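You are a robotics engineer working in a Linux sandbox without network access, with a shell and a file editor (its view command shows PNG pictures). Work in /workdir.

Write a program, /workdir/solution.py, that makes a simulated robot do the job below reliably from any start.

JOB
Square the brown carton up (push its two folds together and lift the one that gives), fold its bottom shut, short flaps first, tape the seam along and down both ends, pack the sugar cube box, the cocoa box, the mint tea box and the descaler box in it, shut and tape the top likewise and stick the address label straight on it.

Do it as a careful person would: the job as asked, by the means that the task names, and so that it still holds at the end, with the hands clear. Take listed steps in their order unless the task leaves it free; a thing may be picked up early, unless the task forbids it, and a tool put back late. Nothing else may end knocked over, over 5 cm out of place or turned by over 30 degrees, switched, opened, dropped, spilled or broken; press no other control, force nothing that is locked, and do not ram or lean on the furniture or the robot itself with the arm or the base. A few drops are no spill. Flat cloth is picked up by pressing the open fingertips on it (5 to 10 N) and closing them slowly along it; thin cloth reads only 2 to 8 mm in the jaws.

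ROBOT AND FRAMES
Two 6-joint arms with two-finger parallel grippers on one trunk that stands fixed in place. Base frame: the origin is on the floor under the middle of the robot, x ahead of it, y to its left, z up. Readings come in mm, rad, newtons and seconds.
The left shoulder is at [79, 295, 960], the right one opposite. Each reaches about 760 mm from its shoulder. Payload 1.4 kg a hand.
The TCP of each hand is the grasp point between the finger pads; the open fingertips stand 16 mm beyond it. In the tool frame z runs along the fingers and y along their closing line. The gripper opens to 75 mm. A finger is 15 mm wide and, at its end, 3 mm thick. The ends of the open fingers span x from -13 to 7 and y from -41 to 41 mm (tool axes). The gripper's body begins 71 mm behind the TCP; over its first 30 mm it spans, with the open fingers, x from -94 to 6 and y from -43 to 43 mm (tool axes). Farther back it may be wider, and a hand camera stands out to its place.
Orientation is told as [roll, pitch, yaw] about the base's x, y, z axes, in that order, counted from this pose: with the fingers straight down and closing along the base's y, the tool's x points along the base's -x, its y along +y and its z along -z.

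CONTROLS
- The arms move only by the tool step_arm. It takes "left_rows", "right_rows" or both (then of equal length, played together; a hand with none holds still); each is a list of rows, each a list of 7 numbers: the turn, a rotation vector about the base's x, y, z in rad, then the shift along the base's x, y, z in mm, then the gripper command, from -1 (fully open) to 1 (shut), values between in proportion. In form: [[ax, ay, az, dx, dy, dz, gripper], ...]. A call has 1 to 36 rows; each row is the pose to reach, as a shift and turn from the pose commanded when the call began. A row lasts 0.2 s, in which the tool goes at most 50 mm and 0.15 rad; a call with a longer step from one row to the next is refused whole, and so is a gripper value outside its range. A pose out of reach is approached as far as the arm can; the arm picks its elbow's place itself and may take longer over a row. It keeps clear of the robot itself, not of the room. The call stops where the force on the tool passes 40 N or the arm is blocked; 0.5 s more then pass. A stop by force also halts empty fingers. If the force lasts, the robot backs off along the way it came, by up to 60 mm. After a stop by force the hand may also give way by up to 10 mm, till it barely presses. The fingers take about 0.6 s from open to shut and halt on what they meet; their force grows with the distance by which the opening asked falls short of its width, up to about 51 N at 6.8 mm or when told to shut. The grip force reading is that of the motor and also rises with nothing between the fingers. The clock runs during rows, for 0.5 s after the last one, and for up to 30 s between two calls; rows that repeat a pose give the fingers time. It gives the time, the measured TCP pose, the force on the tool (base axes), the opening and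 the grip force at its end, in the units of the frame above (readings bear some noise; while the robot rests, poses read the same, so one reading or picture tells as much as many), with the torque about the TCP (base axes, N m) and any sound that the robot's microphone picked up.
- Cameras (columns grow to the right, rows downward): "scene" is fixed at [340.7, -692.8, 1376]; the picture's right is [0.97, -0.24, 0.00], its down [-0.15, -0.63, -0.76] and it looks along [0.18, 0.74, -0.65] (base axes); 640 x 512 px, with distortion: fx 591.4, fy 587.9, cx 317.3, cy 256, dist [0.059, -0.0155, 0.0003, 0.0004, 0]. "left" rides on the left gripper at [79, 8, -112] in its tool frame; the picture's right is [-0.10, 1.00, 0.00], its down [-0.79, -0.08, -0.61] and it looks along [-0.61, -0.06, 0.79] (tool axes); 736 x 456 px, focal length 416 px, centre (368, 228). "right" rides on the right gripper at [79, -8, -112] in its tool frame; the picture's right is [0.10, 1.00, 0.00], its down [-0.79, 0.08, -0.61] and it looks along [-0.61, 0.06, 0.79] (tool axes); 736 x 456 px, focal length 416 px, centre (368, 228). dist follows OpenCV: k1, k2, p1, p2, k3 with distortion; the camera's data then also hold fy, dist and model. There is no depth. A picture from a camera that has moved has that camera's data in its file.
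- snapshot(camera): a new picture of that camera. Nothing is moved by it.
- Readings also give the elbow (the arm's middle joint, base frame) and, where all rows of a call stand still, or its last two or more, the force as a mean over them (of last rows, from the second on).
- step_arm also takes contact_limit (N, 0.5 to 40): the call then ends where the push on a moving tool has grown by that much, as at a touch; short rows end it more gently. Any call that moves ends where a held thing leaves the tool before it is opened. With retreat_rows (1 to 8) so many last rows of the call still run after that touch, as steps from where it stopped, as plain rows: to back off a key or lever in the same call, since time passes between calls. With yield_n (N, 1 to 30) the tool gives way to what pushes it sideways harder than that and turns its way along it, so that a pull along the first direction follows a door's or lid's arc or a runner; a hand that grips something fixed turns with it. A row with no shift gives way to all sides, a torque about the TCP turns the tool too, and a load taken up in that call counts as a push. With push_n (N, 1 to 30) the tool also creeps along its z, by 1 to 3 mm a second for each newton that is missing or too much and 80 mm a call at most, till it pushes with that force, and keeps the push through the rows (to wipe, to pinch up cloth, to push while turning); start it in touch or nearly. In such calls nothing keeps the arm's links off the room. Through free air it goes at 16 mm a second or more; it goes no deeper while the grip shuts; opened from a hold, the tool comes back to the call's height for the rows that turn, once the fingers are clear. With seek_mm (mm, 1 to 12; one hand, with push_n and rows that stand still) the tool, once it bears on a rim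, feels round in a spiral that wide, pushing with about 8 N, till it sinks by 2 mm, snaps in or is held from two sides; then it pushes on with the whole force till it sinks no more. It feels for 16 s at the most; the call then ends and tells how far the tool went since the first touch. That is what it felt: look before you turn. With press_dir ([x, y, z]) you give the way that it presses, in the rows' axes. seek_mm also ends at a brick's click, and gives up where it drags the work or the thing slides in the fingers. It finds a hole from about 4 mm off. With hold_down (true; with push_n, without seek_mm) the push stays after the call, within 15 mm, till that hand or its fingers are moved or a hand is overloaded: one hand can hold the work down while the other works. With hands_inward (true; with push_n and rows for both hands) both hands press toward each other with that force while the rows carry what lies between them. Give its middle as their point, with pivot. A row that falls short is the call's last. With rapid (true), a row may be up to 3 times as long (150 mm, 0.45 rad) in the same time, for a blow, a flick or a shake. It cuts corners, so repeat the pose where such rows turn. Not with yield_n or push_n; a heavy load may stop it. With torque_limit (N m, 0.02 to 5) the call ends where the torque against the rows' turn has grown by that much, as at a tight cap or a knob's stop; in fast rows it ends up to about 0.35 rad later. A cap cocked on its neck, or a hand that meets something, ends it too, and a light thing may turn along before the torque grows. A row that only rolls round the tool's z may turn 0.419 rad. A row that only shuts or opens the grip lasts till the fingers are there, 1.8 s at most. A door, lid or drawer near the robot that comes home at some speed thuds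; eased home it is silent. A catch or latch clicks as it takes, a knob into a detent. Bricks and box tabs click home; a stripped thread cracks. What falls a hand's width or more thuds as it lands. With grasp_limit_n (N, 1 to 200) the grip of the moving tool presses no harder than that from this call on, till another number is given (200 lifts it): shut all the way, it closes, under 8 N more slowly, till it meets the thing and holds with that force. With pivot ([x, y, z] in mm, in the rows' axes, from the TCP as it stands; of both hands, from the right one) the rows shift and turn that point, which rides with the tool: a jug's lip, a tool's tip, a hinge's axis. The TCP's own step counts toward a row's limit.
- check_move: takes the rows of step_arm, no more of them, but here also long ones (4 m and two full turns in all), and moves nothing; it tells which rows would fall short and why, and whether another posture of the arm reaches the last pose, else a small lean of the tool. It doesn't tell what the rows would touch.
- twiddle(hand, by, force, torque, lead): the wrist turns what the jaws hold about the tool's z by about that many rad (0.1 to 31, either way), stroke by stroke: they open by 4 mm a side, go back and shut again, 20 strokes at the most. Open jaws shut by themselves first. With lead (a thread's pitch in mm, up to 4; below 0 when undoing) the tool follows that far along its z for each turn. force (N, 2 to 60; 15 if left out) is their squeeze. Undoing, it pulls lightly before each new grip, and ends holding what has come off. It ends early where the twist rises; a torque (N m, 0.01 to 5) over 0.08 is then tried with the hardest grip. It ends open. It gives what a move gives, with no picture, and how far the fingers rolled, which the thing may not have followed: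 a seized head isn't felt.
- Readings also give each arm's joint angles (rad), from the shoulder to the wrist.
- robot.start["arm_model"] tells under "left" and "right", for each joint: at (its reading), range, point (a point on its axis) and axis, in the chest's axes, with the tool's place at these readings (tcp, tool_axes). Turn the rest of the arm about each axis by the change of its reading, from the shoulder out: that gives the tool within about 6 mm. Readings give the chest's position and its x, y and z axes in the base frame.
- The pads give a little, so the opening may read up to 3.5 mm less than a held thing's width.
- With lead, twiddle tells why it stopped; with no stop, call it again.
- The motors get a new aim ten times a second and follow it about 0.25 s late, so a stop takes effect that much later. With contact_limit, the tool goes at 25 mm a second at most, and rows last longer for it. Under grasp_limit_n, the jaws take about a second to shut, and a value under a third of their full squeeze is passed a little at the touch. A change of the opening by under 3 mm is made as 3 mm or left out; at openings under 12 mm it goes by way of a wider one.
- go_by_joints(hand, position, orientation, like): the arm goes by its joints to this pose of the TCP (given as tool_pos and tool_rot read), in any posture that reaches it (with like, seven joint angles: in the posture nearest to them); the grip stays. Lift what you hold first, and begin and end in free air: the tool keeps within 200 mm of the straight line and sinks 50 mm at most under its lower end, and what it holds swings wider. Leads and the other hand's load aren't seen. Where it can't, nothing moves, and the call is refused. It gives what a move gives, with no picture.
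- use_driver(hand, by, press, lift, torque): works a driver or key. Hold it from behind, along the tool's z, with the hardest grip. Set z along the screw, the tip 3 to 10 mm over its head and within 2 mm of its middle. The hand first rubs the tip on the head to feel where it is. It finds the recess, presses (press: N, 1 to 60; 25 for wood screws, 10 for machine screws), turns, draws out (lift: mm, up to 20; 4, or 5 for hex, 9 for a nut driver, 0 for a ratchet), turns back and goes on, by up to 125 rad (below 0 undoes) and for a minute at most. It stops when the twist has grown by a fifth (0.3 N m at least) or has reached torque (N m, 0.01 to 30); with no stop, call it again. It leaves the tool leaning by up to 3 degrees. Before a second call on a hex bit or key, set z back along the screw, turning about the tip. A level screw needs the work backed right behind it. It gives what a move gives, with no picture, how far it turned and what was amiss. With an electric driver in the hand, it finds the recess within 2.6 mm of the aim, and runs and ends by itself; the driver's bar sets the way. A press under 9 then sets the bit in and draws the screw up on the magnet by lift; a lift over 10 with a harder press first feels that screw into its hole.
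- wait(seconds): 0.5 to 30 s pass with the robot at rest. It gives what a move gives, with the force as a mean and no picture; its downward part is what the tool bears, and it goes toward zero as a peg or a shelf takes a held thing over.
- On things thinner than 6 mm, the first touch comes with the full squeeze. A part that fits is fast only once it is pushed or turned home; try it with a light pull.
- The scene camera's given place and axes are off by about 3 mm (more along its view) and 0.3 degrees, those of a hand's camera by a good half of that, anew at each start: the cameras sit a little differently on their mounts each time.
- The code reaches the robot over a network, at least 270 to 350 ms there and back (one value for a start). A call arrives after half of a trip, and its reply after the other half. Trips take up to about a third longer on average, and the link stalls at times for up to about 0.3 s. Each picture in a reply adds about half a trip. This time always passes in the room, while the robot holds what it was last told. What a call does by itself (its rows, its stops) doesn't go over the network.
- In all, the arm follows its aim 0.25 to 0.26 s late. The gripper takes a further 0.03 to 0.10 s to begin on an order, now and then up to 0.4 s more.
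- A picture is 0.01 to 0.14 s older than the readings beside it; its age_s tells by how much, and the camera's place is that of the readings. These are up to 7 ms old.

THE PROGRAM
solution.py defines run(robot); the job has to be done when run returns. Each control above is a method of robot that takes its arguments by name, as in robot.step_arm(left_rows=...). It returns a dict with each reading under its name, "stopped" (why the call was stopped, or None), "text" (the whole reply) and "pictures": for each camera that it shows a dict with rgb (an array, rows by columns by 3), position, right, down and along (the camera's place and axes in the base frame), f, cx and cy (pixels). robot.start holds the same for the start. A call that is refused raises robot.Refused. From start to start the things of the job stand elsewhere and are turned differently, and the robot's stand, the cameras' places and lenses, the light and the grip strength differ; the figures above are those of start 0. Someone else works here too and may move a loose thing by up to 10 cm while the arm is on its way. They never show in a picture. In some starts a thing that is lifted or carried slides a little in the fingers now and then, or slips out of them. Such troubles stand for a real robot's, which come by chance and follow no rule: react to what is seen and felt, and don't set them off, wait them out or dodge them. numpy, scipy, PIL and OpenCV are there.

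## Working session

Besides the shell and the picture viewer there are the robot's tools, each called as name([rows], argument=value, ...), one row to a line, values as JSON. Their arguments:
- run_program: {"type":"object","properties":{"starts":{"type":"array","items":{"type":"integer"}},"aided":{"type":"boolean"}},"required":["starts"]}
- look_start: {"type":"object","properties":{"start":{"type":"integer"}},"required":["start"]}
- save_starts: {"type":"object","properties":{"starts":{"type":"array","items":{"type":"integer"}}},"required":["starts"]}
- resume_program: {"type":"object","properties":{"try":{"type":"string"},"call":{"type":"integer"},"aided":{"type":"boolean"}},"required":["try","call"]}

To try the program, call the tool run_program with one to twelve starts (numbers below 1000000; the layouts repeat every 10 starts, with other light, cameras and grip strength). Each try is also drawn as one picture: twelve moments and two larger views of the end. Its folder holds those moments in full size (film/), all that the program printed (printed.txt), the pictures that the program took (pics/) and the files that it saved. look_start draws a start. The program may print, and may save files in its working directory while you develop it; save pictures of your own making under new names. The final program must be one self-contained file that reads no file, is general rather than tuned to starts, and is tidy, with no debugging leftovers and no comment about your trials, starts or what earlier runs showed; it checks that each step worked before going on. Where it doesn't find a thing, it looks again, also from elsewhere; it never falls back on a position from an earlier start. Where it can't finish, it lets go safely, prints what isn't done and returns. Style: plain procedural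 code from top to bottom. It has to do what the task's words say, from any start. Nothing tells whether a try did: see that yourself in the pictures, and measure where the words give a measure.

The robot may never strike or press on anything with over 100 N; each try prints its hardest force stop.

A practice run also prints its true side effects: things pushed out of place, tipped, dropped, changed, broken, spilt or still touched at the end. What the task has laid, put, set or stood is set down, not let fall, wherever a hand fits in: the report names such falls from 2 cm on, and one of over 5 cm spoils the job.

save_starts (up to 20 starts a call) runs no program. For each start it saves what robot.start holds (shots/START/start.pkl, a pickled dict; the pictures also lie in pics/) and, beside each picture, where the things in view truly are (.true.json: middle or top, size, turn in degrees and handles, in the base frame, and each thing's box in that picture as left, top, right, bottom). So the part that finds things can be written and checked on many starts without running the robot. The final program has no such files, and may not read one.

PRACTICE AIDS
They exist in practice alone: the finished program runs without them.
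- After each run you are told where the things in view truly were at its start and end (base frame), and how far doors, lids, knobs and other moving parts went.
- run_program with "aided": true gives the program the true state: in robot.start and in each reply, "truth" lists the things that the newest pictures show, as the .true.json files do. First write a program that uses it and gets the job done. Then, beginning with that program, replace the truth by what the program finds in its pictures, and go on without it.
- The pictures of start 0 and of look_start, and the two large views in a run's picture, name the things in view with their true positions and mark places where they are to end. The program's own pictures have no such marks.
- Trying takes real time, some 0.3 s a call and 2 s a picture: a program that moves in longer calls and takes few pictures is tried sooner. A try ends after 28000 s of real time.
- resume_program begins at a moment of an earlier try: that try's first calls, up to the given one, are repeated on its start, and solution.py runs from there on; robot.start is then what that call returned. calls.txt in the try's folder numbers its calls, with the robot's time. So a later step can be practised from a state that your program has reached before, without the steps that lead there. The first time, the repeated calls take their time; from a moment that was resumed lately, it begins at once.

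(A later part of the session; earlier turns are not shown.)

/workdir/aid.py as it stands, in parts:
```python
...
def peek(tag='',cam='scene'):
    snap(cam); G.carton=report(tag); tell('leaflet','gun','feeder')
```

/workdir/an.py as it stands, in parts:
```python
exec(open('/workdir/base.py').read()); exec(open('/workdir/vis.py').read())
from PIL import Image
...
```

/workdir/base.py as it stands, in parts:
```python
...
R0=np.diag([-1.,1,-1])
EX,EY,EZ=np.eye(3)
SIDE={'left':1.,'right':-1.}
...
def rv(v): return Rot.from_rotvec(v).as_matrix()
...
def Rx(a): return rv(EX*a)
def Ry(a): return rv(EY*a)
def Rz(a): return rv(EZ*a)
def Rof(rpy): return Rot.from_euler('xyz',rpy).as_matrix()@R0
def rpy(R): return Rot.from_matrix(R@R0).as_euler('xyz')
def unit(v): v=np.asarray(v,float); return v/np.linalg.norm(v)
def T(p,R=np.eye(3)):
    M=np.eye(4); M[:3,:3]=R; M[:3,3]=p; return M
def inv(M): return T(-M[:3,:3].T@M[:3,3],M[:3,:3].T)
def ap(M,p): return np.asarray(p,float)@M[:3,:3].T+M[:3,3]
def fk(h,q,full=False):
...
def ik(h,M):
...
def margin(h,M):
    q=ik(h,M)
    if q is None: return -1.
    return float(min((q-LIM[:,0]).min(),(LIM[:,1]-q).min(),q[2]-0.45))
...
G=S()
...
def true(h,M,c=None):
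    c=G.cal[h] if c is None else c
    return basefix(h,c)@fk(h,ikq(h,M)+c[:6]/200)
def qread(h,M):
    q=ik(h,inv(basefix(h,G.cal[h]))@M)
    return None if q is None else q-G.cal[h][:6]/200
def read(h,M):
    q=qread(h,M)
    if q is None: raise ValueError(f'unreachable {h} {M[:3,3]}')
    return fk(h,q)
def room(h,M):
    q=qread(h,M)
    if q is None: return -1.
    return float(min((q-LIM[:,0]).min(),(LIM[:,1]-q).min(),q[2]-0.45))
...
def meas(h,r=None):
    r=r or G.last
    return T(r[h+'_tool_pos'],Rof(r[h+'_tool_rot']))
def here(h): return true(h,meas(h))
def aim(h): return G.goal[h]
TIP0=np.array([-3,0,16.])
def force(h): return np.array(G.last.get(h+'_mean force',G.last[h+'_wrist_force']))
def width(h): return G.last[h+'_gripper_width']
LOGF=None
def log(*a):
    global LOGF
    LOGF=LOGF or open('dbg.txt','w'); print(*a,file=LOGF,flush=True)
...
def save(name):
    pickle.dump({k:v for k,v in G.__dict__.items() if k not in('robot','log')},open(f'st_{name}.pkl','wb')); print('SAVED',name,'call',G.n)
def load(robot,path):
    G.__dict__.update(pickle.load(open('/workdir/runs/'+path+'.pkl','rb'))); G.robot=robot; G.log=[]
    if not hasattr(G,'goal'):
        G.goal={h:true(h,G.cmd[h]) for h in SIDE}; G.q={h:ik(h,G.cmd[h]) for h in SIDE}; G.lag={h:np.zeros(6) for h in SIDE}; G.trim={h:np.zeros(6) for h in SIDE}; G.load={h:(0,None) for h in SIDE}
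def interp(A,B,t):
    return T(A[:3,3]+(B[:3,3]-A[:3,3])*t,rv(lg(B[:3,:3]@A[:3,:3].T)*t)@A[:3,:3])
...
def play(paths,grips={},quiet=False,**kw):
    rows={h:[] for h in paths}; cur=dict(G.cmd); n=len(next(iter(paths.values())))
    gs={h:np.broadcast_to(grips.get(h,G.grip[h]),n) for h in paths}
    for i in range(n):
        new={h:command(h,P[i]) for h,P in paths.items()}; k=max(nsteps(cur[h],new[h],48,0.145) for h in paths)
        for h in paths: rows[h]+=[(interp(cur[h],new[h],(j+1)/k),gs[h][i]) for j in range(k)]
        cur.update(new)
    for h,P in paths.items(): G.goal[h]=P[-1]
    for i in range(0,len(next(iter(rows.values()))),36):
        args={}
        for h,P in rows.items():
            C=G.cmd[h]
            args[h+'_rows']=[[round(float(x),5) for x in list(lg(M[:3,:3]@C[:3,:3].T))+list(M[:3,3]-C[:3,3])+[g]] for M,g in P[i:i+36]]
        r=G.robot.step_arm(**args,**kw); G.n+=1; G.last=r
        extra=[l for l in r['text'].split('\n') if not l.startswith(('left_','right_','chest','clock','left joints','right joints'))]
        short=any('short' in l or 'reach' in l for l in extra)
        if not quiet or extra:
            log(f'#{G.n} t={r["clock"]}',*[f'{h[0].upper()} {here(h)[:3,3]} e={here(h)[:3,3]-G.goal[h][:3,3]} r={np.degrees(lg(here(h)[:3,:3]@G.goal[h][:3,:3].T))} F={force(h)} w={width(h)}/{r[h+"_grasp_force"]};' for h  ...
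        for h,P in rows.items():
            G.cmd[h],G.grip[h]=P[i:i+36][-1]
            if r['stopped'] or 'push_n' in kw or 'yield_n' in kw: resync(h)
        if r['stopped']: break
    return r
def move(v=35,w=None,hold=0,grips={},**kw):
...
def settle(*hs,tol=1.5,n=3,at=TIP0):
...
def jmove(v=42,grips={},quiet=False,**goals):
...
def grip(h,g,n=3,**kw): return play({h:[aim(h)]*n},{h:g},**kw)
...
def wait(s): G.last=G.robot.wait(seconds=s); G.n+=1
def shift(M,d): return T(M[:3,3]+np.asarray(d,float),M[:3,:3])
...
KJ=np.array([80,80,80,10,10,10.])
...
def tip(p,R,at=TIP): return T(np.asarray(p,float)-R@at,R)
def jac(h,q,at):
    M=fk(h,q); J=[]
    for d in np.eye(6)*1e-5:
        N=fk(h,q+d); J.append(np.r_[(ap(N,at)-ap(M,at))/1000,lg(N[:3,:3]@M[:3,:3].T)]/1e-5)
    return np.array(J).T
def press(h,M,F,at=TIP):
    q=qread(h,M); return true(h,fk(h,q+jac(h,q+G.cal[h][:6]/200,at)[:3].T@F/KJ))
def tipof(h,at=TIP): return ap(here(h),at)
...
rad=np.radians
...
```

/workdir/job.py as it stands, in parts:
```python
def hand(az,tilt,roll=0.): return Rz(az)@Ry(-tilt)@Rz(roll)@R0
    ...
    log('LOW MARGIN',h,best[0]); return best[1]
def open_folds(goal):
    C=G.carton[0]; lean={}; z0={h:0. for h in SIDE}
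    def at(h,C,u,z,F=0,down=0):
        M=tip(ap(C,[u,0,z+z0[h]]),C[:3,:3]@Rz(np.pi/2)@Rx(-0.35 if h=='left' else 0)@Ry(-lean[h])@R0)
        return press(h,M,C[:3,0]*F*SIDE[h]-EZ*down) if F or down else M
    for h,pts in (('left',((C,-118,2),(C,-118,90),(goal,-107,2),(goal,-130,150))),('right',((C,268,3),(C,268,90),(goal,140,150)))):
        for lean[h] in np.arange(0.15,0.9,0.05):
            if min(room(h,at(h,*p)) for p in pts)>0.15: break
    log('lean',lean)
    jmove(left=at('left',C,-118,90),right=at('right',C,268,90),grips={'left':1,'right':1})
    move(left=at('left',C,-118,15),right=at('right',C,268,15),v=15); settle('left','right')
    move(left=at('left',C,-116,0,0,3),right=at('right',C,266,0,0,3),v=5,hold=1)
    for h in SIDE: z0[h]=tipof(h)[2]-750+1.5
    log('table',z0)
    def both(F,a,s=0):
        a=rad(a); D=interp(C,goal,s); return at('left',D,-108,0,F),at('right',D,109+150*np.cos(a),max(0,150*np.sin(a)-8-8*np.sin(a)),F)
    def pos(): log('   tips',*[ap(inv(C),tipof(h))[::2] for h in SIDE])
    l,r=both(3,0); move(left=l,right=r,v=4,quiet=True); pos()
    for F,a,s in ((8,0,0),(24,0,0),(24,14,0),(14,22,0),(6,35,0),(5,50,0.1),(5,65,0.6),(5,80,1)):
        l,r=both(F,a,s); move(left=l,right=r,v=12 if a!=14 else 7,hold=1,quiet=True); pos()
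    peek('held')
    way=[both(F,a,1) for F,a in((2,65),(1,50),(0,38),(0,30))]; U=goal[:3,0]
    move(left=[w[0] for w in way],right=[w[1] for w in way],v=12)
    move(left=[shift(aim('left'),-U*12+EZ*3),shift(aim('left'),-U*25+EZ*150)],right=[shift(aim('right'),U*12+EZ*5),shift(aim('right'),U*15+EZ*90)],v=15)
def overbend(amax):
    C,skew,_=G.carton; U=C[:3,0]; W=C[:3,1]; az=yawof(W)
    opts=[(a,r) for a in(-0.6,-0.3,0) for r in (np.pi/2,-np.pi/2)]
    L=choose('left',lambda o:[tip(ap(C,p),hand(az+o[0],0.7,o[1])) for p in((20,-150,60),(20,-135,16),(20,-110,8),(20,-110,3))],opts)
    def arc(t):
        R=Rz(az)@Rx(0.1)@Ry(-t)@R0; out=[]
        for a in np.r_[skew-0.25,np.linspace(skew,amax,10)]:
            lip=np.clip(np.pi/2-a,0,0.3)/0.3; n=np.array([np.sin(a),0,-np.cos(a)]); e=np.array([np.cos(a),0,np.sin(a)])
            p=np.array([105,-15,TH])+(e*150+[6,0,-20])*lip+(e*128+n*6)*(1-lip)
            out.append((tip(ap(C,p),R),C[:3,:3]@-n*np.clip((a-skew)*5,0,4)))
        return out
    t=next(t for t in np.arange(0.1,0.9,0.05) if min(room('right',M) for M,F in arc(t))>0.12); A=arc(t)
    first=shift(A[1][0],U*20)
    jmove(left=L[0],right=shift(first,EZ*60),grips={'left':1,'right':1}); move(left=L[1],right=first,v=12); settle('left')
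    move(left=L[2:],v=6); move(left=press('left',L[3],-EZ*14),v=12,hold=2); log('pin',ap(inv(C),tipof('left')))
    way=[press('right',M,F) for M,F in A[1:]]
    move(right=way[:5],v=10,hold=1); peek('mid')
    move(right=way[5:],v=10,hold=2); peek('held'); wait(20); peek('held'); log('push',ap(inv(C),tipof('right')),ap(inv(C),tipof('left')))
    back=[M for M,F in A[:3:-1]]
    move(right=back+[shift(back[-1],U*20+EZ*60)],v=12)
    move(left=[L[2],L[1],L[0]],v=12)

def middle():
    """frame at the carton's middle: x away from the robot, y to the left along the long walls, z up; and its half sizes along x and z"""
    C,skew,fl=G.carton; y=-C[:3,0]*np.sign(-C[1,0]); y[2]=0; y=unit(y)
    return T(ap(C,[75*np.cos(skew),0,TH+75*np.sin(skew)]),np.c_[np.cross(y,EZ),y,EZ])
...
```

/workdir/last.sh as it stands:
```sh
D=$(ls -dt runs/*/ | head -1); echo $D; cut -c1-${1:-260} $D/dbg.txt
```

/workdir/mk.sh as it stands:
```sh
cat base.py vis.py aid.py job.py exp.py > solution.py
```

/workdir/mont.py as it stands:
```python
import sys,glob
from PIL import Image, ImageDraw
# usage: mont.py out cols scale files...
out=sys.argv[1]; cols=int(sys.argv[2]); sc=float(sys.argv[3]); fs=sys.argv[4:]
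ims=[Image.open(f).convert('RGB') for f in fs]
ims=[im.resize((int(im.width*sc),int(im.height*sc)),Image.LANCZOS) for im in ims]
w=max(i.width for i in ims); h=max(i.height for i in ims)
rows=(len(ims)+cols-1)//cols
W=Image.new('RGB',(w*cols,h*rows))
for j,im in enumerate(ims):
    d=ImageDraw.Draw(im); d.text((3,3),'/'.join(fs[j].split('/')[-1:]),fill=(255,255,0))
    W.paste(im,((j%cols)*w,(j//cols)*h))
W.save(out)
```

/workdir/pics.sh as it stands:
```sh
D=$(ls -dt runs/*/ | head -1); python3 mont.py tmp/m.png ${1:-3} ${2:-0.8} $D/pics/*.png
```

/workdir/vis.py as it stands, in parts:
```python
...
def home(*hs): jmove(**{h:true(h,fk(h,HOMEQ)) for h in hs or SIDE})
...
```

```bash
cd /workdir && cp job.py tmp/job_old1.py && python3 - <<'E'
s=open('job.py').read()
a=s.index('def open_folds'); b=s.index('def middle')
new='''def square(goal):
    C=G.carton[0]; lean={}; table={h:0. for h in SIDE}
    def finger(h,C,u,z,tilt,F=(0,0),up=0.):
        s=SIDE[h]; edge=np.array([-3,-s*(3.3+up*0.12),16-up])
        M=tip(ap(C,[u,0,z]),C[:3,:3]@Rz(np.pi/2)@Rx(-s*tilt)@Ry(-lean[h])@R0,edge)
        return press(h,M,C[:3,0]*F[0]*s-EZ*F[1],edge)
    def edge(h): return ap(inv(C),tipof(h,np.array([-3,-3.3*SIDE[h],16])))[::2]
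    def span(): return np.linalg.norm(edge('left')-edge('right'))
    for h,pts in (('left',((C,-118,2,.3),(C,-118,90,.3),(goal,-107,2,.35),(goal,-130,150,.35))),('right',((C,268,3,.25),(C,268,90,.25),(goal,130,150,-.5),(goal,0,110,-.6)))):
        for lean[h] in np.arange(0,0.9,0.05):
            if min(room(h,finger(h,*p)) for p in pts)>0.15: break
    log('lean',lean)
    jmove(left=finger('left',C,-115,90,.3),right=finger('right',C,265,90,.25),grips={'left':1,'right':1})
    move(left=finger('left',C,-115,14,.3),right=finger('right',C,265,14,.25),v=15); settle('left','right')
    zl=2+10*lean['left']
    move(left=finger('left',C,-112,zl,.3,(0,3)),right=finger('right',C,262,2+10*lean['right'],.25,(0,3)),v=4)
    floor=edge('right')[1]; log('table',edge('left'),edge('right'))
    zr=floor+8
    move(right=finger('right',C,262,zr,.25),v=4); settle('right',tol=0.7,n=4)
    def both(F,lift=0): return dict(left=finger('left',C,-105,zl,.3,(F,3)),right=finger('right',C,255-lift*lift/500,zr+lift,.25,(F,F*lift/360)))
    move(**both(5),v=6); log('touch',edge('left'),edge('right'),span())
    move(**both(20),v=12,hold=1); before=span(); log('pushed',edge('left'),edge('right'),span())
    move(**both(20,20),v=5,hold=1); log('lift',edge('left'),edge('right'),span())
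    move(**both(17,42),v=5,hold=1); log('lift',edge('left'),edge('right'),span()); peek()
    def arc(deg,F,V,t,tilt,up):
        a=rad(deg); D=interp(C,goal,t); p=np.array([107+150*np.cos(a),4+150*np.sin(a)]); d=unit(p+[105,0])
        return dict(left=finger('left',D,-105,zl,.3+0.1*t,(F*d[0],2)),right=finger('right',D,*p,tilt,(F*d[0],F*d[1]+V),up))
    for w in ((25,10,0,0,.2,0),(35,7,0,0,.1,0),(50,6,0,.3,-.1,2),(65,5.5,0,.7,-.3,7),(80,5,1,1,-.5,12),(95,4,4,1,-.55,14)):
        move(**arc(*w),v=10,quiet=True); C0=C; C=interp(C,goal,w[3]); log(w[0],edge('left'),edge('right'),force('left'),force('right')); C=C0
    peek('held'); C=goal
    move(left=[finger('left',C,-120,5,.4),finger('left',C,-135,60,.4),finger('left',C,-230,170,.2)],v=20); peek('alone')
    for w in ((110,3,4,1,-.6,14),(125,3,2,1,-.6,14),(137,3,2,1,-.6,14)):
        move(right=arc(*w)['right'],v=10,quiet=True); log(w[0],edge('right'),force('right')); peek()
    wait(15)
    move(right=[arc(*w)['right'] for w in ((120,2,2,1,-.6,14),(100,1,1,1,-.55,14),(85,0,0,1,-.5,14),(75,0,0,1,-.5,14))],v=10)
    move(right=shift(aim('right'),goal[:3,0]*25+EZ*50),v=15)

'''
s=s[:a]+new+s[b:]
open('job.py','w').write(s)
E
cat > exp.py <<'E'
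def run(robot):
    load(robot,'006_start2/st_cal'); G.carton=(G.TC,rad(2.2),np.zeros(8))
    home(); square(T([480,-35,750],Rz(-np.pi/2))); peek('rest'); save('bent'); wait(20); peek('later')
E
sh mk.sh
```

```text
(no output)
```

resume_program(try="006_start2", call=48, aided=true)

```text
start 2: the program crashed; ended at 92 s after 1 calls; force stops 0; side effects: none; picture: runs/028_start2/film.png
truly, at the start (base frame, mm): brown carton middle [455.0, 44.0, 752.0], turned -90.0 degrees; sugar cube box middle [360.0, 244.0, 768.0], turned 0.0 degrees; brown carton inside top [410.0, 44.0, 828.0], turned -90.0 degrees; cocoa box middle [360.0, 344.0, 770.0], turned 0.0 degrees; mint tea box middle [485.0, 244.0, 770.0], turned 0.0 degrees; descaler box middle [485.0, 344.0, 765.0], turned 0.0 degrees; address label middle [614.0, 269.0, 825.0], turned -90.0 degrees; brown carton front bottom flap middle [366.0, 44.0, 752.0], turned to 0.0 degrees (shut 90.0, open 0.0); brown carton left bottom flap middle [370.0, 74.0, 758.0], turned to 0.0 degrees (shut 90.0, open 0.0); brown carton back bottom flap middle [366.0, -106.0, 761.0], turned to 0.0 degrees (shut 90.0, open 0.0); brown carton right bottom flap middle [370.0, -136.0, 754.0], turned to -0.0 degrees (shut 90.0, open 0.0); brown carton left wall middle [455.0, 74.0, 758.0], turned to 2.0 degrees (shut 90.0, open 0.0); brown carton back wall middle [455.0, -106.0, 761.0], turned to 178.0 degrees (shut 90.0, open 0.0); brown carton right wall middle [455.0, -136.0, 754.0], turned to 2.0 degrees (shut 90.0, open 0.0); brown carton left top flap middle [540.0, 74.0, 758.0], turned to 0.0 degrees (shut 90.0, open 0.0); brown carton front top flap middle [544.0, 44.0, 752.0], turned to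 0.0 degrees (shut 90.0, open 0.0)
truly, at the end (base frame, mm): brown carton middle [455.0, 44.0, 752.0], turned -90.0 degrees; sugar cube box middle [360.0, 244.0, 768.0], turned 0.0 degrees; brown carton inside top [410.0, 44.0, 828.0], turned -90.0 degrees; cocoa box middle [360.0, 344.0, 770.0], turned 0.0 degrees; mint tea box middle [485.0, 244.0, 770.0], turned 0.0 degrees; descaler box middle [485.0, 344.0, 765.0], turned 0.0 degrees; address label middle [614.0, 269.0, 825.0], turned -90.0 degrees; brown carton right bottom flap middle [370.0, -136.0, 754.0], turned to -0.0 degrees (shut 90.0, open 0.0); brown carton back bottom flap middle [366.0, -106.0, 761.0], turned to 0.0 degrees (shut 90.0, open 0.0); brown carton right wall middle [455.0, -136.0, 754.0], turned to 2.0 degrees (shut 90.0, open 0.0); brown carton back wall middle [455.0, -106.0, 761.0], turned to 178.0 degrees (shut 90.0, open 0.0); brown carton left bottom flap middle [370.0, 74.0, 758.0], turned to 0.0 degrees (shut 90.0, open 0.0); brown carton left wall middle [455.0, 74.0, 758.0], turned to 2.0 degrees (shut 90.0, open 0.0); red tape gun middle [479.0, -331.0, 779.0], turned 0.0 degrees; brown carton front bottom flap middle [366.0, 44.0, 752.0], turned to 0.0 degrees (shut 90.0, open 0.0); brown carton right top flap middle [540.0, -136.0, 754.0], turned to -0.0 degrees (shut 90.0, open 0.0)
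truly, parts that move: brown carton front bottom flap turns from 90 (shut) to 0 (open) degrees: 0 at the start, 0 to 0 on the way, 0 at the end; brown carton left bottom flap turns from 90 (shut) to 0 (open) degrees: 0 at the start, 0 to 0 on the way, 0 at the end; brown carton back bottom flap turns from 90 (shut) to 0 (open) degrees: 0 at the start, 0 to 0 on the way, 0 at the end; brown carton right bottom flap turns from 90 (shut) to 0 (open) degrees: -0 at the start, -0 to -0 on the way, -0 at the end; brown carton left wall turns from 90 (shut) to 0 (open) degrees: 2 at the start, 2 to 2 on the way, 2 at the end; brown carton back wall turns from 90 (shut) to 0 (open) degrees: 178 at the start, 178 to 178 on the way, 178 at the end; brown carton right wall turns from 90 (shut) to 0 (open) degrees: 2 at the start, 2 to 2 on the way, 2 at the end; brown carton left top flap turns from 90 (shut) to 0 (open) degrees: 0 at the start, 0 to 0 on the way, 0 at the end
Traceback (most recent call last):
  File "solution.py", line 480, in run
    home(); square(T([480,-35,750],Rz(-np.pi/2))); peek('rest'); save('bent'); wait(20); peek('later')
            ~~~~~~^^^^^^^^^^^^^^^^^^^^^^^^^^^^^^^
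  File "solution.py", line 429, in square
    if min(room(h,finger(h,*p)) for p in pts)>0.15: break
       ~~~^^^^^^^^^^^^^^^^^^^^^^^^^^^^^^^^^^^
  File "solution.py", line 429, in <genexpr>
    if min(room(h,finger(h,*p)) for p in pts)>0.15: break
                  ~~~~~~^^^^^^
  File "solution.py", line 424, in finger
    return press(h,M,C[:3,0]*F[0]*s-EZ*F[1],edge)
  File "solution.py", line 206, in press
    q=qread(h,M); return true(h,fk(h,q+jac(h,q+G.cal[h][:6]/200,at)[:3].T@F/KJ))
                                             ~^~~~~~~~~~~~~~~~~
TypeError: unsupported operand type(s) for +: 'NoneType' and 'float'
```

```bash
cd /workdir && sh last.sh 200 | grep -v "^#5\|settled"; sh pics.sh 4 0.55
```

```text
runs/028_start2/
#49 t=91.6 L [ 384.7  203.  1000.7] e=[ 1.6 -0.6  0.3] r=[-0.5 -0.2  0.2] F=[-5.9  1.8 -4.4] w=75.0/0.1; R [ 377.6 -191.   998.7] e=[-2.5  2.4 -2.4] r=[0.1 0.4 0.6] F=[-0.4 -1.7 -0.2] w=75.0/0.1; Traceback (most recent call last):
  File "/workdir/mont.py", line 5, in <module>
    ims=[Image.open(f).convert('RGB') for f in fs]
         ~~~~~~~~~~^^^
    fp = builtins.open(filename, "rb")
FileNotFoundError: [Errno 2] No such file or directory: 'runs/028_start2//pics/*.png'
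```

View /workdir/tmp/m.png

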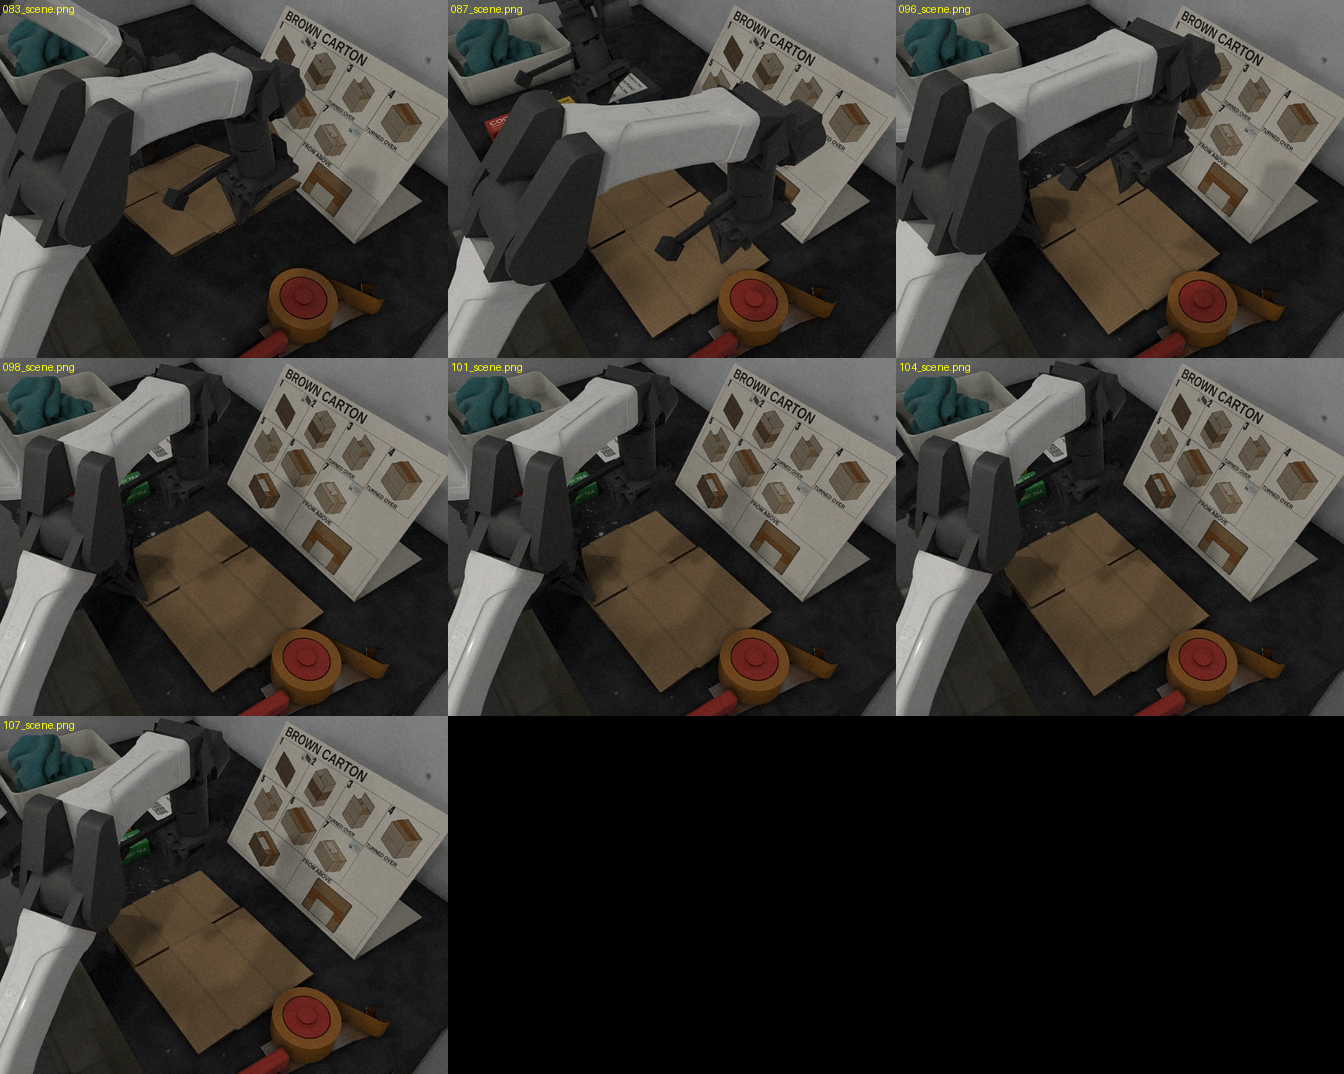

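```bash
cd /workdir && cat > dry.py <<'E'
import os,sys,re
os.makedirs('/workdir/tmp/dry',exist_ok=True); src=open('/workdir/solution.py').read(); os.chdir('/workdir/tmp/dry')
exec(src)
class Mock:
    def __init__(s): s.start={}; s.P=None
    def reply(s):
        r={'text':'','stopped':None,'clock':0}
        for h in SIDE:
            M=s.P[h]; r.update({h+'_tool_pos':M[:3,3].copy(),h+'_tool_rot':rpy(M[:3,:3]),h+'_wrist_force':[0,0,0],h+'_gripper_width':(1-G.grip[h])*37.5,h+'_grasp_force':0})
        return r
    def step_arm(s,left_rows=None,right_rows=None,**k):
        s.P=dict(G.cmd)
        for h,rows in (('left',left_rows),('right',right_rows)):
            if rows:
                for x in rows:
                    s.P[h]=T(G.cmd[h][:3,3]+x[3:6],rv(x[:3])@G.cmd[h][:3,:3]); m=margin(h,s.P[h])
                    if m<s.worst[0]: s.worst=(m,h,G.n,ik(h,s.P[h]))
        return s.reply()
    def wait(s,seconds): return s.reply()
    def go_by_joints(s,hand,position,orientation): s.P[hand]=T(position,Rof(orientation)); return s.reply()
def peek(*a,**k): pass
def snap(*a,**k): pass
def save(*a): pass
def settle(*a,**k): pass
m=Mock(); m.worst=(9,)
run(m); print('dry ok, calls',G.n,'worst',m.worst); os.system('grep MARGIN dbg.txt | head -5')
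E
python3 - <<'E'
s=open('/workdir/base.py').read()
s=s.replace("    q=qread(h,M); return true(h,fk(h,q+jac(h,q+G.cal[h][:6]/200,at)[:3].T@F/KJ))","    q=qread(h,M)\n    return M if q is None else true(h,fk(h,q+jac(h,q+G.cal[h][:6]/200,at)[:3].T@F/KJ))")
open('/workdir/base.py','w').write(s)
s=open('/workdir/job.py').read()
s=s.replace("""    for h,pts in (('left',((C,-118,2,.3),(C,-118,90,.3),(goal,-107,2,.35),(goal,-130,150,.35))),('right',((C,268,3,.25),(C,268,90,.25),(goal,130,150,-.5),(goal,0,110,-.6)))):
        for lean[h] in np.arange(0,0.9,0.05):
            if min(room(h,finger(h,*p)) for p in pts)>0.15: break
    log('lean',lean)
""","""    def leanfor(h,*pts):
        for lean[h] in np.arange(0,0.9,0.05):
            if min(room(h,finger(h,*p)) for p in pts)>0.15: break
        log('lean',h,lean[h]); return lean[h]
    late=leanfor('right',(goal,130,150,-.5),(goal,90,150,-.55,(5,6)),(goal,0,110,-.6,(3,5)))
    leanfor('left',(C,-118,2,.3),(C,-118,90,.3),(goal,-107,2,.35),(goal,-135,60,.4)); early=leanfor('right',(C,268,3,.25),(C,268,90,.25))
""").replace("        a=rad(deg); D=interp(C,goal,t);","        lean['right']=early+(late-early)*t; a=rad(deg); D=interp(C,goal,t);")
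s=s.replace("finger('left',C,-230,170,.2)]","finger('left',C,-260,170,.2)]")
open('/workdir/job.py','w').write(s)
E
sh mk.sh; python3 dry.py; grep lean tmp/dry/dbg.txt
```

```text
dry ok, calls 71 worst (0.14151306887068804, 'left', 63, array([0.1, 0.8, 0.9, 1.4, 1.4, 0.1]))
lean right 0.6000000000000001
lean left 0.0
lean right 0.0
```

resume_program(try="006_start2", call=48, aided=true)

```text
start 2: the program ran to its end; ended at 179 s after 35 calls; force stops 0; side effects: none; picture: runs/029_start2/film.png
truly, at the start (base frame, mm): brown carton middle [455.0, 44.0, 752.0], turned -90.0 degrees; sugar cube box middle [360.0, 244.0, 768.0], turned 0.0 degrees; brown carton inside top [410.0, 44.0, 828.0], turned -90.0 degrees; cocoa box middle [360.0, 344.0, 770.0], turned 0.0 degrees; mint tea box middle [485.0, 244.0, 770.0], turned 0.0 degrees; descaler box middle [485.0, 344.0, 765.0], turned 0.0 degrees; address label middle [614.0, 269.0, 825.0], turned -90.0 degrees; brown carton front bottom flap middle [366.0, 44.0, 752.0], turned to 0.0 degrees (shut 90.0, open 0.0); brown carton left bottom flap middle [370.0, 74.0, 758.0], turned to 0.0 degrees (shut 90.0, open 0.0); brown carton back bottom flap middle [366.0, -106.0, 761.0], turned to 0.0 degrees (shut 90.0, open 0.0); brown carton right bottom flap middle [370.0, -136.0, 754.0], turned to -0.0 degrees (shut 90.0, open 0.0); brown carton left wall middle [455.0, 74.0, 758.0], turned to 2.0 degrees (shut 90.0, open 0.0); brown carton back wall middle [455.0, -106.0, 761.0], turned to 178.0 degrees (shut 90.0, open 0.0); brown carton right wall middle [455.0, -136.0, 754.0], turned to 2.0 degrees (shut 90.0, open 0.0); brown carton left top flap middle [540.0, 74.0, 758.0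], turned to 0.0 degrees (shut 90.0, open 0.0); brown carton front top flap middle [544.0, 44.0, 752.0], turned to 0.0 degrees (shut 90.0, open 0.0)
truly, at the end (base frame, mm): brown carton middle [476.0, 52.0, 752.0], turned -91.0 degrees; sugar cube box middle [360.0, 244.0, 768.0], turned 0.0 degrees; brown carton inside top [432.0, 53.0, 829.0], turned -91.0 degrees; cocoa box middle [360.0, 344.0, 770.0], turned 0.0 degrees; mint tea box middle [485.0, 244.0, 770.0], turned 0.0 degrees; descaler box middle [485.0, 344.0, 765.0], turned 0.0 degrees; address label middle [614.0, 269.0, 825.0], turned -90.0 degrees; brown carton back wall middle [475.0, -86.0, 814.0], turned to 157.1 degrees (shut 90.0, open 0.0); brown carton right wall middle [475.0, -123.0, 781.0], turned to 22.9 degrees (shut 90.0, open 0.0); brown carton left wall middle [476.0, 89.0, 785.0], turned to 22.9 degrees (shut 90.0, open 0.0); brown carton back top flap middle [564.0, -87.0, 814.0], turned to 0.0 degrees (shut 90.0, open 0.0); brown carton back bottom flap middle [386.0, -85.0, 814.0], turned to 0.0 degrees (shut 90.0, open 0.0); red tape gun middle [479.0, -331.0, 779.0], turned 0.0 degrees; brown carton right top flap middle [559.0, -123.0, 781.0], turned to -0.0 degrees (shut 90.0, open 0.0); brown carton right bottom flap middle [390.0, -122.0, 781.0], turned to -0.0 degrees (shut 90.0, open 0.0); brown carton left top flap middle [561.0, 88.0, 785.0], turned to 0.1 degrees (shut 90.0, open 0.0)
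truly, parts that move: brown carton front bottom flap turns from 90 (shut) to 0 (open) degrees: 0 at the start, 0 to 0 on the way, -0 at the end; brown carton left bottom flap turns from 90 (shut) to 0 (open) degrees: 0 at the start, 0 to 0.1 on the way, 0.1 at the end; brown carton back bottom flap turns from 90 (shut) to 0 (open) degrees: 0 at the start, 0 to 0 on the way, 0 at the end; brown carton right bottom flap turns from 90 (shut) to 0 (open) degrees: -0 at the start, -0 to -0 on the way, -0 at the end; brown carton left wall turns from 90 (shut) to 0 (open) degrees: 2 at the start, 2 to 74.2 on the way, 22.9 at the end; brown carton back wall turns from 90 (shut) to 0 (open) degrees: 178 at the start, 105.8 to 178 on the way, 157.1 at the end; brown carton right wall turns from 90 (shut) to 0 (open) degrees: 2 at the start, 2 to 74.2 on the way, 22.9 at the end; brown carton left top flap turns from 90 (shut) to 0 (open) degrees: 0 at the start, 0 to 0.1 on the way, 0.1 at the end
SAVED bent call 81
```

```bash
cd /workdir && sh last.sh 200 | grep -v "^#5\|settled"; sh pics.sh 4 0.5
```

```text
runs/029_start2/
#49 t=91.6 L [ 383.8  202.3 1001.1] e=[ 0.7 -1.3  0.7] r=[-0.6 -0.4  0.2] F=[-0.1  0.8 -0.7] w=75.0/0.1; R [ 377.  -190.8  998.5] e=[-3.   2.5 -2.5] r=[0.1 0.4 0.8] F=[-2.7 -2.2 -1.1] w=75.0/0.1; 
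lean right 0.6000000000000001
lean left 0.0
lean right 0.0
table [-117.   -1.] [265.1  -3.1]
touch [-104.4   -0.2] [249.    7.3] 353.4302395017513
pushed [-98.9   1.7] [244.6   8.9] 343.53575146104214
#60 t=110.2 L [453.8 153.5 765.9] e=[  6.6  83.8 -25.7] r=[17.6 -0.1  3.7] F=[-1.6 18.9  0.2] w=0.0/41.6; R [ 451.1 -204.5  790.7] e=[  7.3 -85.7 -23.7] r=[-17.3  -1.4  -2.1] F=[ -1.  -19.3   0.3] w=0
lift [-98.4   1.8] [243.7  26.4] 342.92818275603753
#61 t=112.0 L [453.5 154.8 765. ] e=[  4.5  71.7 -20.3] r=[14.7  0.1  2.8] F=[ 2.4 13.8  1.3] w=0.0/41.8; R [ 452.3 -201.2  811.4] e=[  6.5 -70.7 -16.8] r=[-13.7  -1.3  -1.7] F=[  0.1 -14.4  -0.3] w=0
lift [-99.7   0.9] [240.3  47. ] 343.1400977402052
   TRUE  mid [455.1 -26.  776.1] u [  -0.2 -100.    -0.3] w [100.   -0.2   0.1] skew 17 flaps [ 0. -0.  0.  0.  0.  0.  0.  0.] 9 0.8
25 [-102.3    0.5] [233.7  68.7] [2.4 6.4 0.7] [ 3.8 -6.7 -0.7]
35 [-103.4    0.1] [222.1  89.1] [2.9 4.6 1. ] [-5.  -6.9 -0.4]
50 [-113.4   -0.2] [192.7 112.2] [-5.5  8.3  2.7] [-2.2 -4.8  0. ]
65 [-120.7   -0.2] [165.7 129.1] [-6.7  9.4  4.3] [ 5.9 -1.1  2.4]
80 [-130.9   -0.5] [138.1 139.2] [-5.5  9.9  4.9] [ 4.7 -1.2  3.7]
95 [-131.6   -0.4] [113.3 147.5] [0.4 7.2 4.7] [-5.4 -9.4  5.9]
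   TRUE held mid [477.8 -30.8 826.5] u [   2.8 -100.    -0.9] w [100.    2.8   0.1] skew 74 flaps [ 0. -0.  0.  0.  0. -0.  0.  0.] 10 0.7
#70 t=127.8 L [478.4 234.7 933.1] e=[ 1.4  3.3 -2. ] r=[0.4 0.1 0.1] F=[ 3.6 -0.9 -0.4] w=0.0/41.6; 
   TRUE alone mid [475.5 -16.9 783.1] u [  -0.8 -100.    -0.3] w [100.   -0.8  -0. ] skew 23 flaps [ 0. -0.  0.  0.  0. -0.  0.  0.] 10 0.8
110 [ 49.3 111. ] [-6.1 -7.8 -0.1]
   TRUE  mid [475.5 -16.9 782.9] u [  -0.7 -100.    -0.2] w [100.   -0.7  -0. ] skew 23 flaps [-0. -0.  0.  0. -0. -0.  0.  0.] 10 0.8
125 [ 15.5 101.3] [-5.5 -5.8 -0.3]
   TRUE  mid [475.5 -16.9 782.9] u [  -0.7 -100.    -0.2] w [100.   -0.7  -0. ] skew 23 flaps [-0. -0.  0.  0. -0. -0.  0.  0.] 10 0.8
137 [-8.3 80.8] [-5.5 -6.8  0.1]
   TRUE  mid [475.5 -16.9 783. ] u [  -0.9 -100.    -0.2] w [100.   -0.9  -0. ] skew 23 flaps [-0. -0.  0.  0. -0. -0.  0.  0.] 10 0.8
#79 t=155.2 R [ 476.1 -186.8  900.4] e=[-0.3 -1.6 -0.8] r=[-0.1  0.3 -0. ] F=[ 3.3  4.  -0.7] w=0.0/39.1; 
#80 t=156.8 R [ 475.  -211.3  951. ] e=[-1.4 -1.  -0.3] r=[-0.1  0.  -0.1] F=[-0.3  0.  -1.8] w=0.0/38.6; 
   TRUE rest mid [475.4 -16.9 783.1] u [  -0.7 -100.    -0.3] w [100.   -0.7   0. ] skew 23 flaps [-0. -0.  0.  0. -0. -0.  0.  0.] 9 0.8
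   TRUE later mid [475.4 -16.9 783.1] u [  -0.7 -100.    -0.3] w [100.   -0.7   0. ] skew 23 flaps [-0. -0.  0.  0. -0. -0.  0.  0.] 9 0.8
```

View /workdir/tmp/m.png

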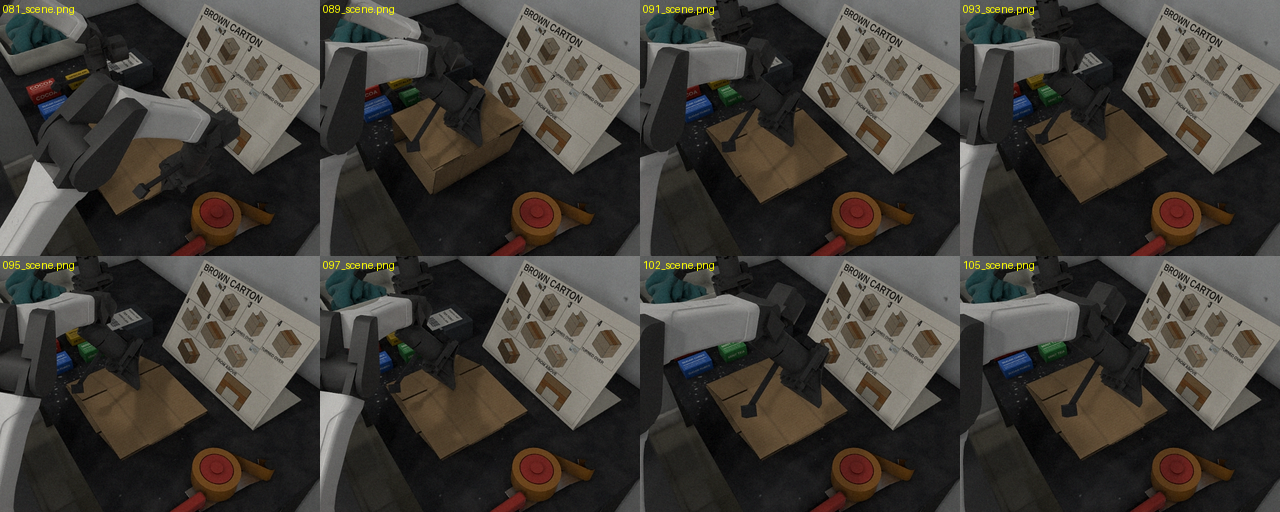

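```bash
cd /workdir && python3 - <<'E'
s=open('job.py').read(); o=open('tmp/job_old1.py').read()
a=s.index('def square'); b=s.index('def middle')
new='''def open_folds(goal):
    C=G.carton[0]; lean={}
    def finger(h,C,u,z,tilt,F=(0,0)):
        s=SIDE[h]; edge=np.array([-3,-s*3.3,16])
        M=tip(ap(C,[u,0,z]),C[:3,:3]@Rz(np.pi/2)@Rx(-s*tilt)@Ry(-lean[h])@R0,edge)
        return press(h,M,C[:3,0]*F[0]*s-EZ*F[1],edge)
    def edge(h): return ap(inv(C),tipof(h,np.array([-3,-3.3*SIDE[h],16])))[::2]
    def span(): return np.linalg.norm(edge('left')-edge('right'))
    def leanfor(h,*pts):
        for lean[h] in np.arange(0,0.9,0.05):
            if min(room(h,finger(h,*p)) for p in pts)>0.15: break
        return lean[h]
    late=leanfor('right',(goal,130,150,0,(5,3)),(goal,200,150,0))
    leanfor('left',(C,-118,2,.3),(C,-118,90,.3),(goal,-107,2,.35),(goal,-135,60,.4)); early=leanfor('right',(C,268,3,.25),(C,268,90,.25))
    jmove(left=finger('left',C,-115,90,.3),right=finger('right',C,265,90,.25),grips={'left':1,'right':1})
    move(left=finger('left',C,-115,14,.3),right=finger('right',C,265,14,.25),v=15); settle('left','right')
    zl=2+10*lean['left']
    move(left=finger('left',C,-112,zl,.3,(0,3)),right=finger('right',C,262,2+10*lean['right'],.25,(0,3)),v=4)
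    floor=edge('right')[1]; log('table',edge('left'),edge('right'))
    zr=floor+6
    move(right=finger('right',C,262,zr,.25),v=4); settle('right',tol=0.7,n=4)
    def both(F,lift=0): return dict(left=finger('left',C,-105,zl,.3,(F,3)),right=finger('right',C,255-lift*lift/500,zr+lift,.25,(F,F*lift/360)))
    move(**both(5),v=6); log('touch',edge('left'),edge('right'),span())
    move(**both(20),v=12,hold=1); before=span(); log('pushed',edge('left'),edge('right'),span())
    move(**both(20,20),v=5,hold=1); log('lift',edge('left'),edge('right'),span())
    move(**both(20,42),v=5,hold=1); log('lift',edge('left'),edge('right'),span())
    def arc(deg,F,t,tilt,low):
        lean['right']=early+(late-early)*t; a=rad(deg); D=interp(C,goal,t); p=np.array([107+150*np.cos(a),1+150*np.sin(a)-low]); d=unit(p+[105,0])
        return dict(left=finger('left',D,-105,zl,.3+0.1*t,(F*d[0]+2*(0<t),0)),right=finger('right',D,*p,tilt,F*d))
    for w in ((25,10,0,.2,0),(35,7,0,.1,0),(45,6,.3,0,2),(55,6,1,0,5),(70,5,1,0,10),(84,5,1,0,14)):
        move(**arc(*w),v=10,quiet=True); C0=C; C=interp(C,goal,w[2]); log(w[0],edge('left'),edge('right'),force('left'),force('right')); C=C0
    peek('held'); way=[arc(*w) for w in ((65,2,1,0,10),(50,1,1,0,8),(38,0,1,0,6),(28,0,1,0,6))]; U=goal[:3,0]
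    move(**{h:[w[h] for w in way] for h in SIDE},v=12)
    move(left=[shift(aim('left'),-U*15+EZ*3),shift(aim('left'),-U*25+EZ*150)],right=[shift(aim('right'),U*15+EZ*5),shift(aim('right'),U*15+EZ*90)],v=15)
'''+o[o.index('def overbend'):o.index('def middle')].replace("hand(az+o[0],0.7,o[1])","hand(az+o[0],0.65,o[1])").replace("-EZ*14","-EZ*10").replace("((20,-150,60),(20,-135,16),(20,-110,8),(20,-110,3))","((25,-160,60),(25,-138,16),(25,-112,8),(25,-112,3))")
s=s[:a]+new+s[b:]
open('job.py','w').write(s)
E
cat > exp.py <<'E'
def run(robot):
    load(robot,'006_start2/st_cal'); G.carton=(G.TC,rad(2.2),np.zeros(8))
    home(); open_folds(T([480,-35,750],Rz(-np.pi/2))); peek('rest'); save('open')
    if G.carton[1]<0.3: return
    overbend(rad(142)); peek('rest'); save('bent'); wait(20); peek('later')
E
sh mk.sh; python3 dry.py
```

```text
dry ok, calls 65 worst (0.20833948364579102, 'right', 64, array([ 0. ,  0.7,  1. ,  1.3,  1.6, -0.1]))
```

resume_program(try="006_start2", call=48, aided=true)

```text
start 2: the program ran to its end; ended at 202 s after 37 calls; force stops 0; side effects: none; picture: runs/030_start2/film.png
truly, at the start (base frame, mm): brown carton middle [455.0, 44.0, 752.0], turned -90.0 degrees; sugar cube box middle [360.0, 244.0, 768.0], turned 0.0 degrees; brown carton inside top [410.0, 44.0, 828.0], turned -90.0 degrees; cocoa box middle [360.0, 344.0, 770.0], turned 0.0 degrees; mint tea box middle [485.0, 244.0, 770.0], turned 0.0 degrees; descaler box middle [485.0, 344.0, 765.0], turned 0.0 degrees; address label middle [614.0, 269.0, 825.0], turned -90.0 degrees; brown carton front bottom flap middle [366.0, 44.0, 752.0], turned to 0.0 degrees (shut 90.0, open 0.0); brown carton left bottom flap middle [370.0, 74.0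, 758.0], turned to 0.0 degrees (shut 90.0, open 0.0); brown carton back bottom flap middle [366.0, -106.0, 761.0], turned to 0.0 degrees (shut 90.0, open 0.0); brown carton right bottom flap middle [370.0, -136.0, 754.0], turned to -0.0 degrees (shut 90.0, open 0.0); brown carton left wall middle [455.0, 74.0, 758.0], turned to 2.0 degrees (shut 90.0, open 0.0); brown carton back wall middle [455.0, -106.0, 761.0], turned to 178.0 degrees (shut 90.0, open 0.0); brown carton right wall middle [455.0, -136.0, 754.0], turned to 2.0 degrees (shut 90.0, open 0.0); brown carton left top flap middle [540.0, 74.0, 758.0], turned to 0.0 degrees (shut 90.0, open 0.0); brown carton front top flap middle [544.0, 44.0, 752.0], turned to 0.0 degrees (shut 90.0, open 0.0)
truly, at the end (base frame, mm): brown carton middle [503.0, -26.0, 752.0], turned -89.0 degrees; brown carton inside top [459.0, -27.0, 828.0], turned -89.0 degrees; mint tea box middle [485.0, 244.0, 770.0], turned 0.0 degrees; descaler box middle [485.0, 344.0, 765.0], turned 0.0 degrees; address label middle [614.0, 269.0, 825.0], turned -90.0 degrees; brown carton front bottom flap middle [414.0, -28.0, 752.0], turned to -0.0 degrees (shut 90.0, open 0.0); brown carton left bottom flap middle [417.0, 14.0, 794.0], turned to 1.6 degrees (shut 90.0, open 0.0); brown carton back bottom flap middle [417.0, -155.0, 834.0], turned to 0.0 degrees (shut 90.0, open 0.0); brown carton back wall middle [506.0, -153.0, 834.0], turned to 148.3 degrees (shut 90.0, open 0.0); brown carton right bottom flap middle [422.0, -197.0, 791.0], turned to -0.0 degrees (shut 90.0, open 0.0); brown carton right wall middle [507.0, -196.0, 792.0], turned to 31.7 degrees (shut 90.0, open 0.0); red tape gun middle [479.0, -331.0, 779.0],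 turned 0.0 degrees; brown carton back top flap middle [595.0, -151.0, 834.0], turned to 0.0 degrees (shut 90.0, open 0.0); brown carton right top flap middle [592.0, -194.0, 791.0], turned to -0.0 degrees (shut 90.0, open 0.0); brown carton left wall middle [502.0, 16.0, 795.0], turned to 31.7 degrees (shut 90.0, open 0.0); brown carton left top flap middle [587.0, 18.0, 795.0], turned to 0.0 degrees (shut 90.0, open 0.0)
truly, parts that move: brown carton front bottom flap turns from 90 (shut) to 0 (open) degrees: 0 at the start, 0 to 0.1 on the way, -0 at the end; brown carton left bottom flap turns from 90 (shut) to 0 (open) degrees: 0 at the start, 0 to 1.6 on the way, 1.6 at the end; brown carton back bottom flap turns from 90 (shut) to 0 (open) degrees: 0 at the start, 0 to 0 on the way, 0 at the end; brown carton right bottom flap turns from 90 (shut) to 0 (open) degrees: -0 at the start, -0 to -0 on the way, -0 at the end; brown carton left wall turns from 90 (shut) to 0 (open) degrees: 2 at the start, 2 to 86.9 on the way, 31.7 at the end; brown carton back wall turns from 90 (shut) to 0 (open) degrees: 178 at the start, 93.1 to 178 on the way, 148.3 at the end; brown carton right wall turns from 90 (shut) to 0 (open) degrees: 2 at the start, 2 to 86.9 on the way, 31.7 at the end; brown carton left top flap turns from 90 (shut) to 0 (open) degrees: 0 at the start, 0 to 0 on the way, 0 at the end
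SAVED open call 70
SAVED bent call 83
```

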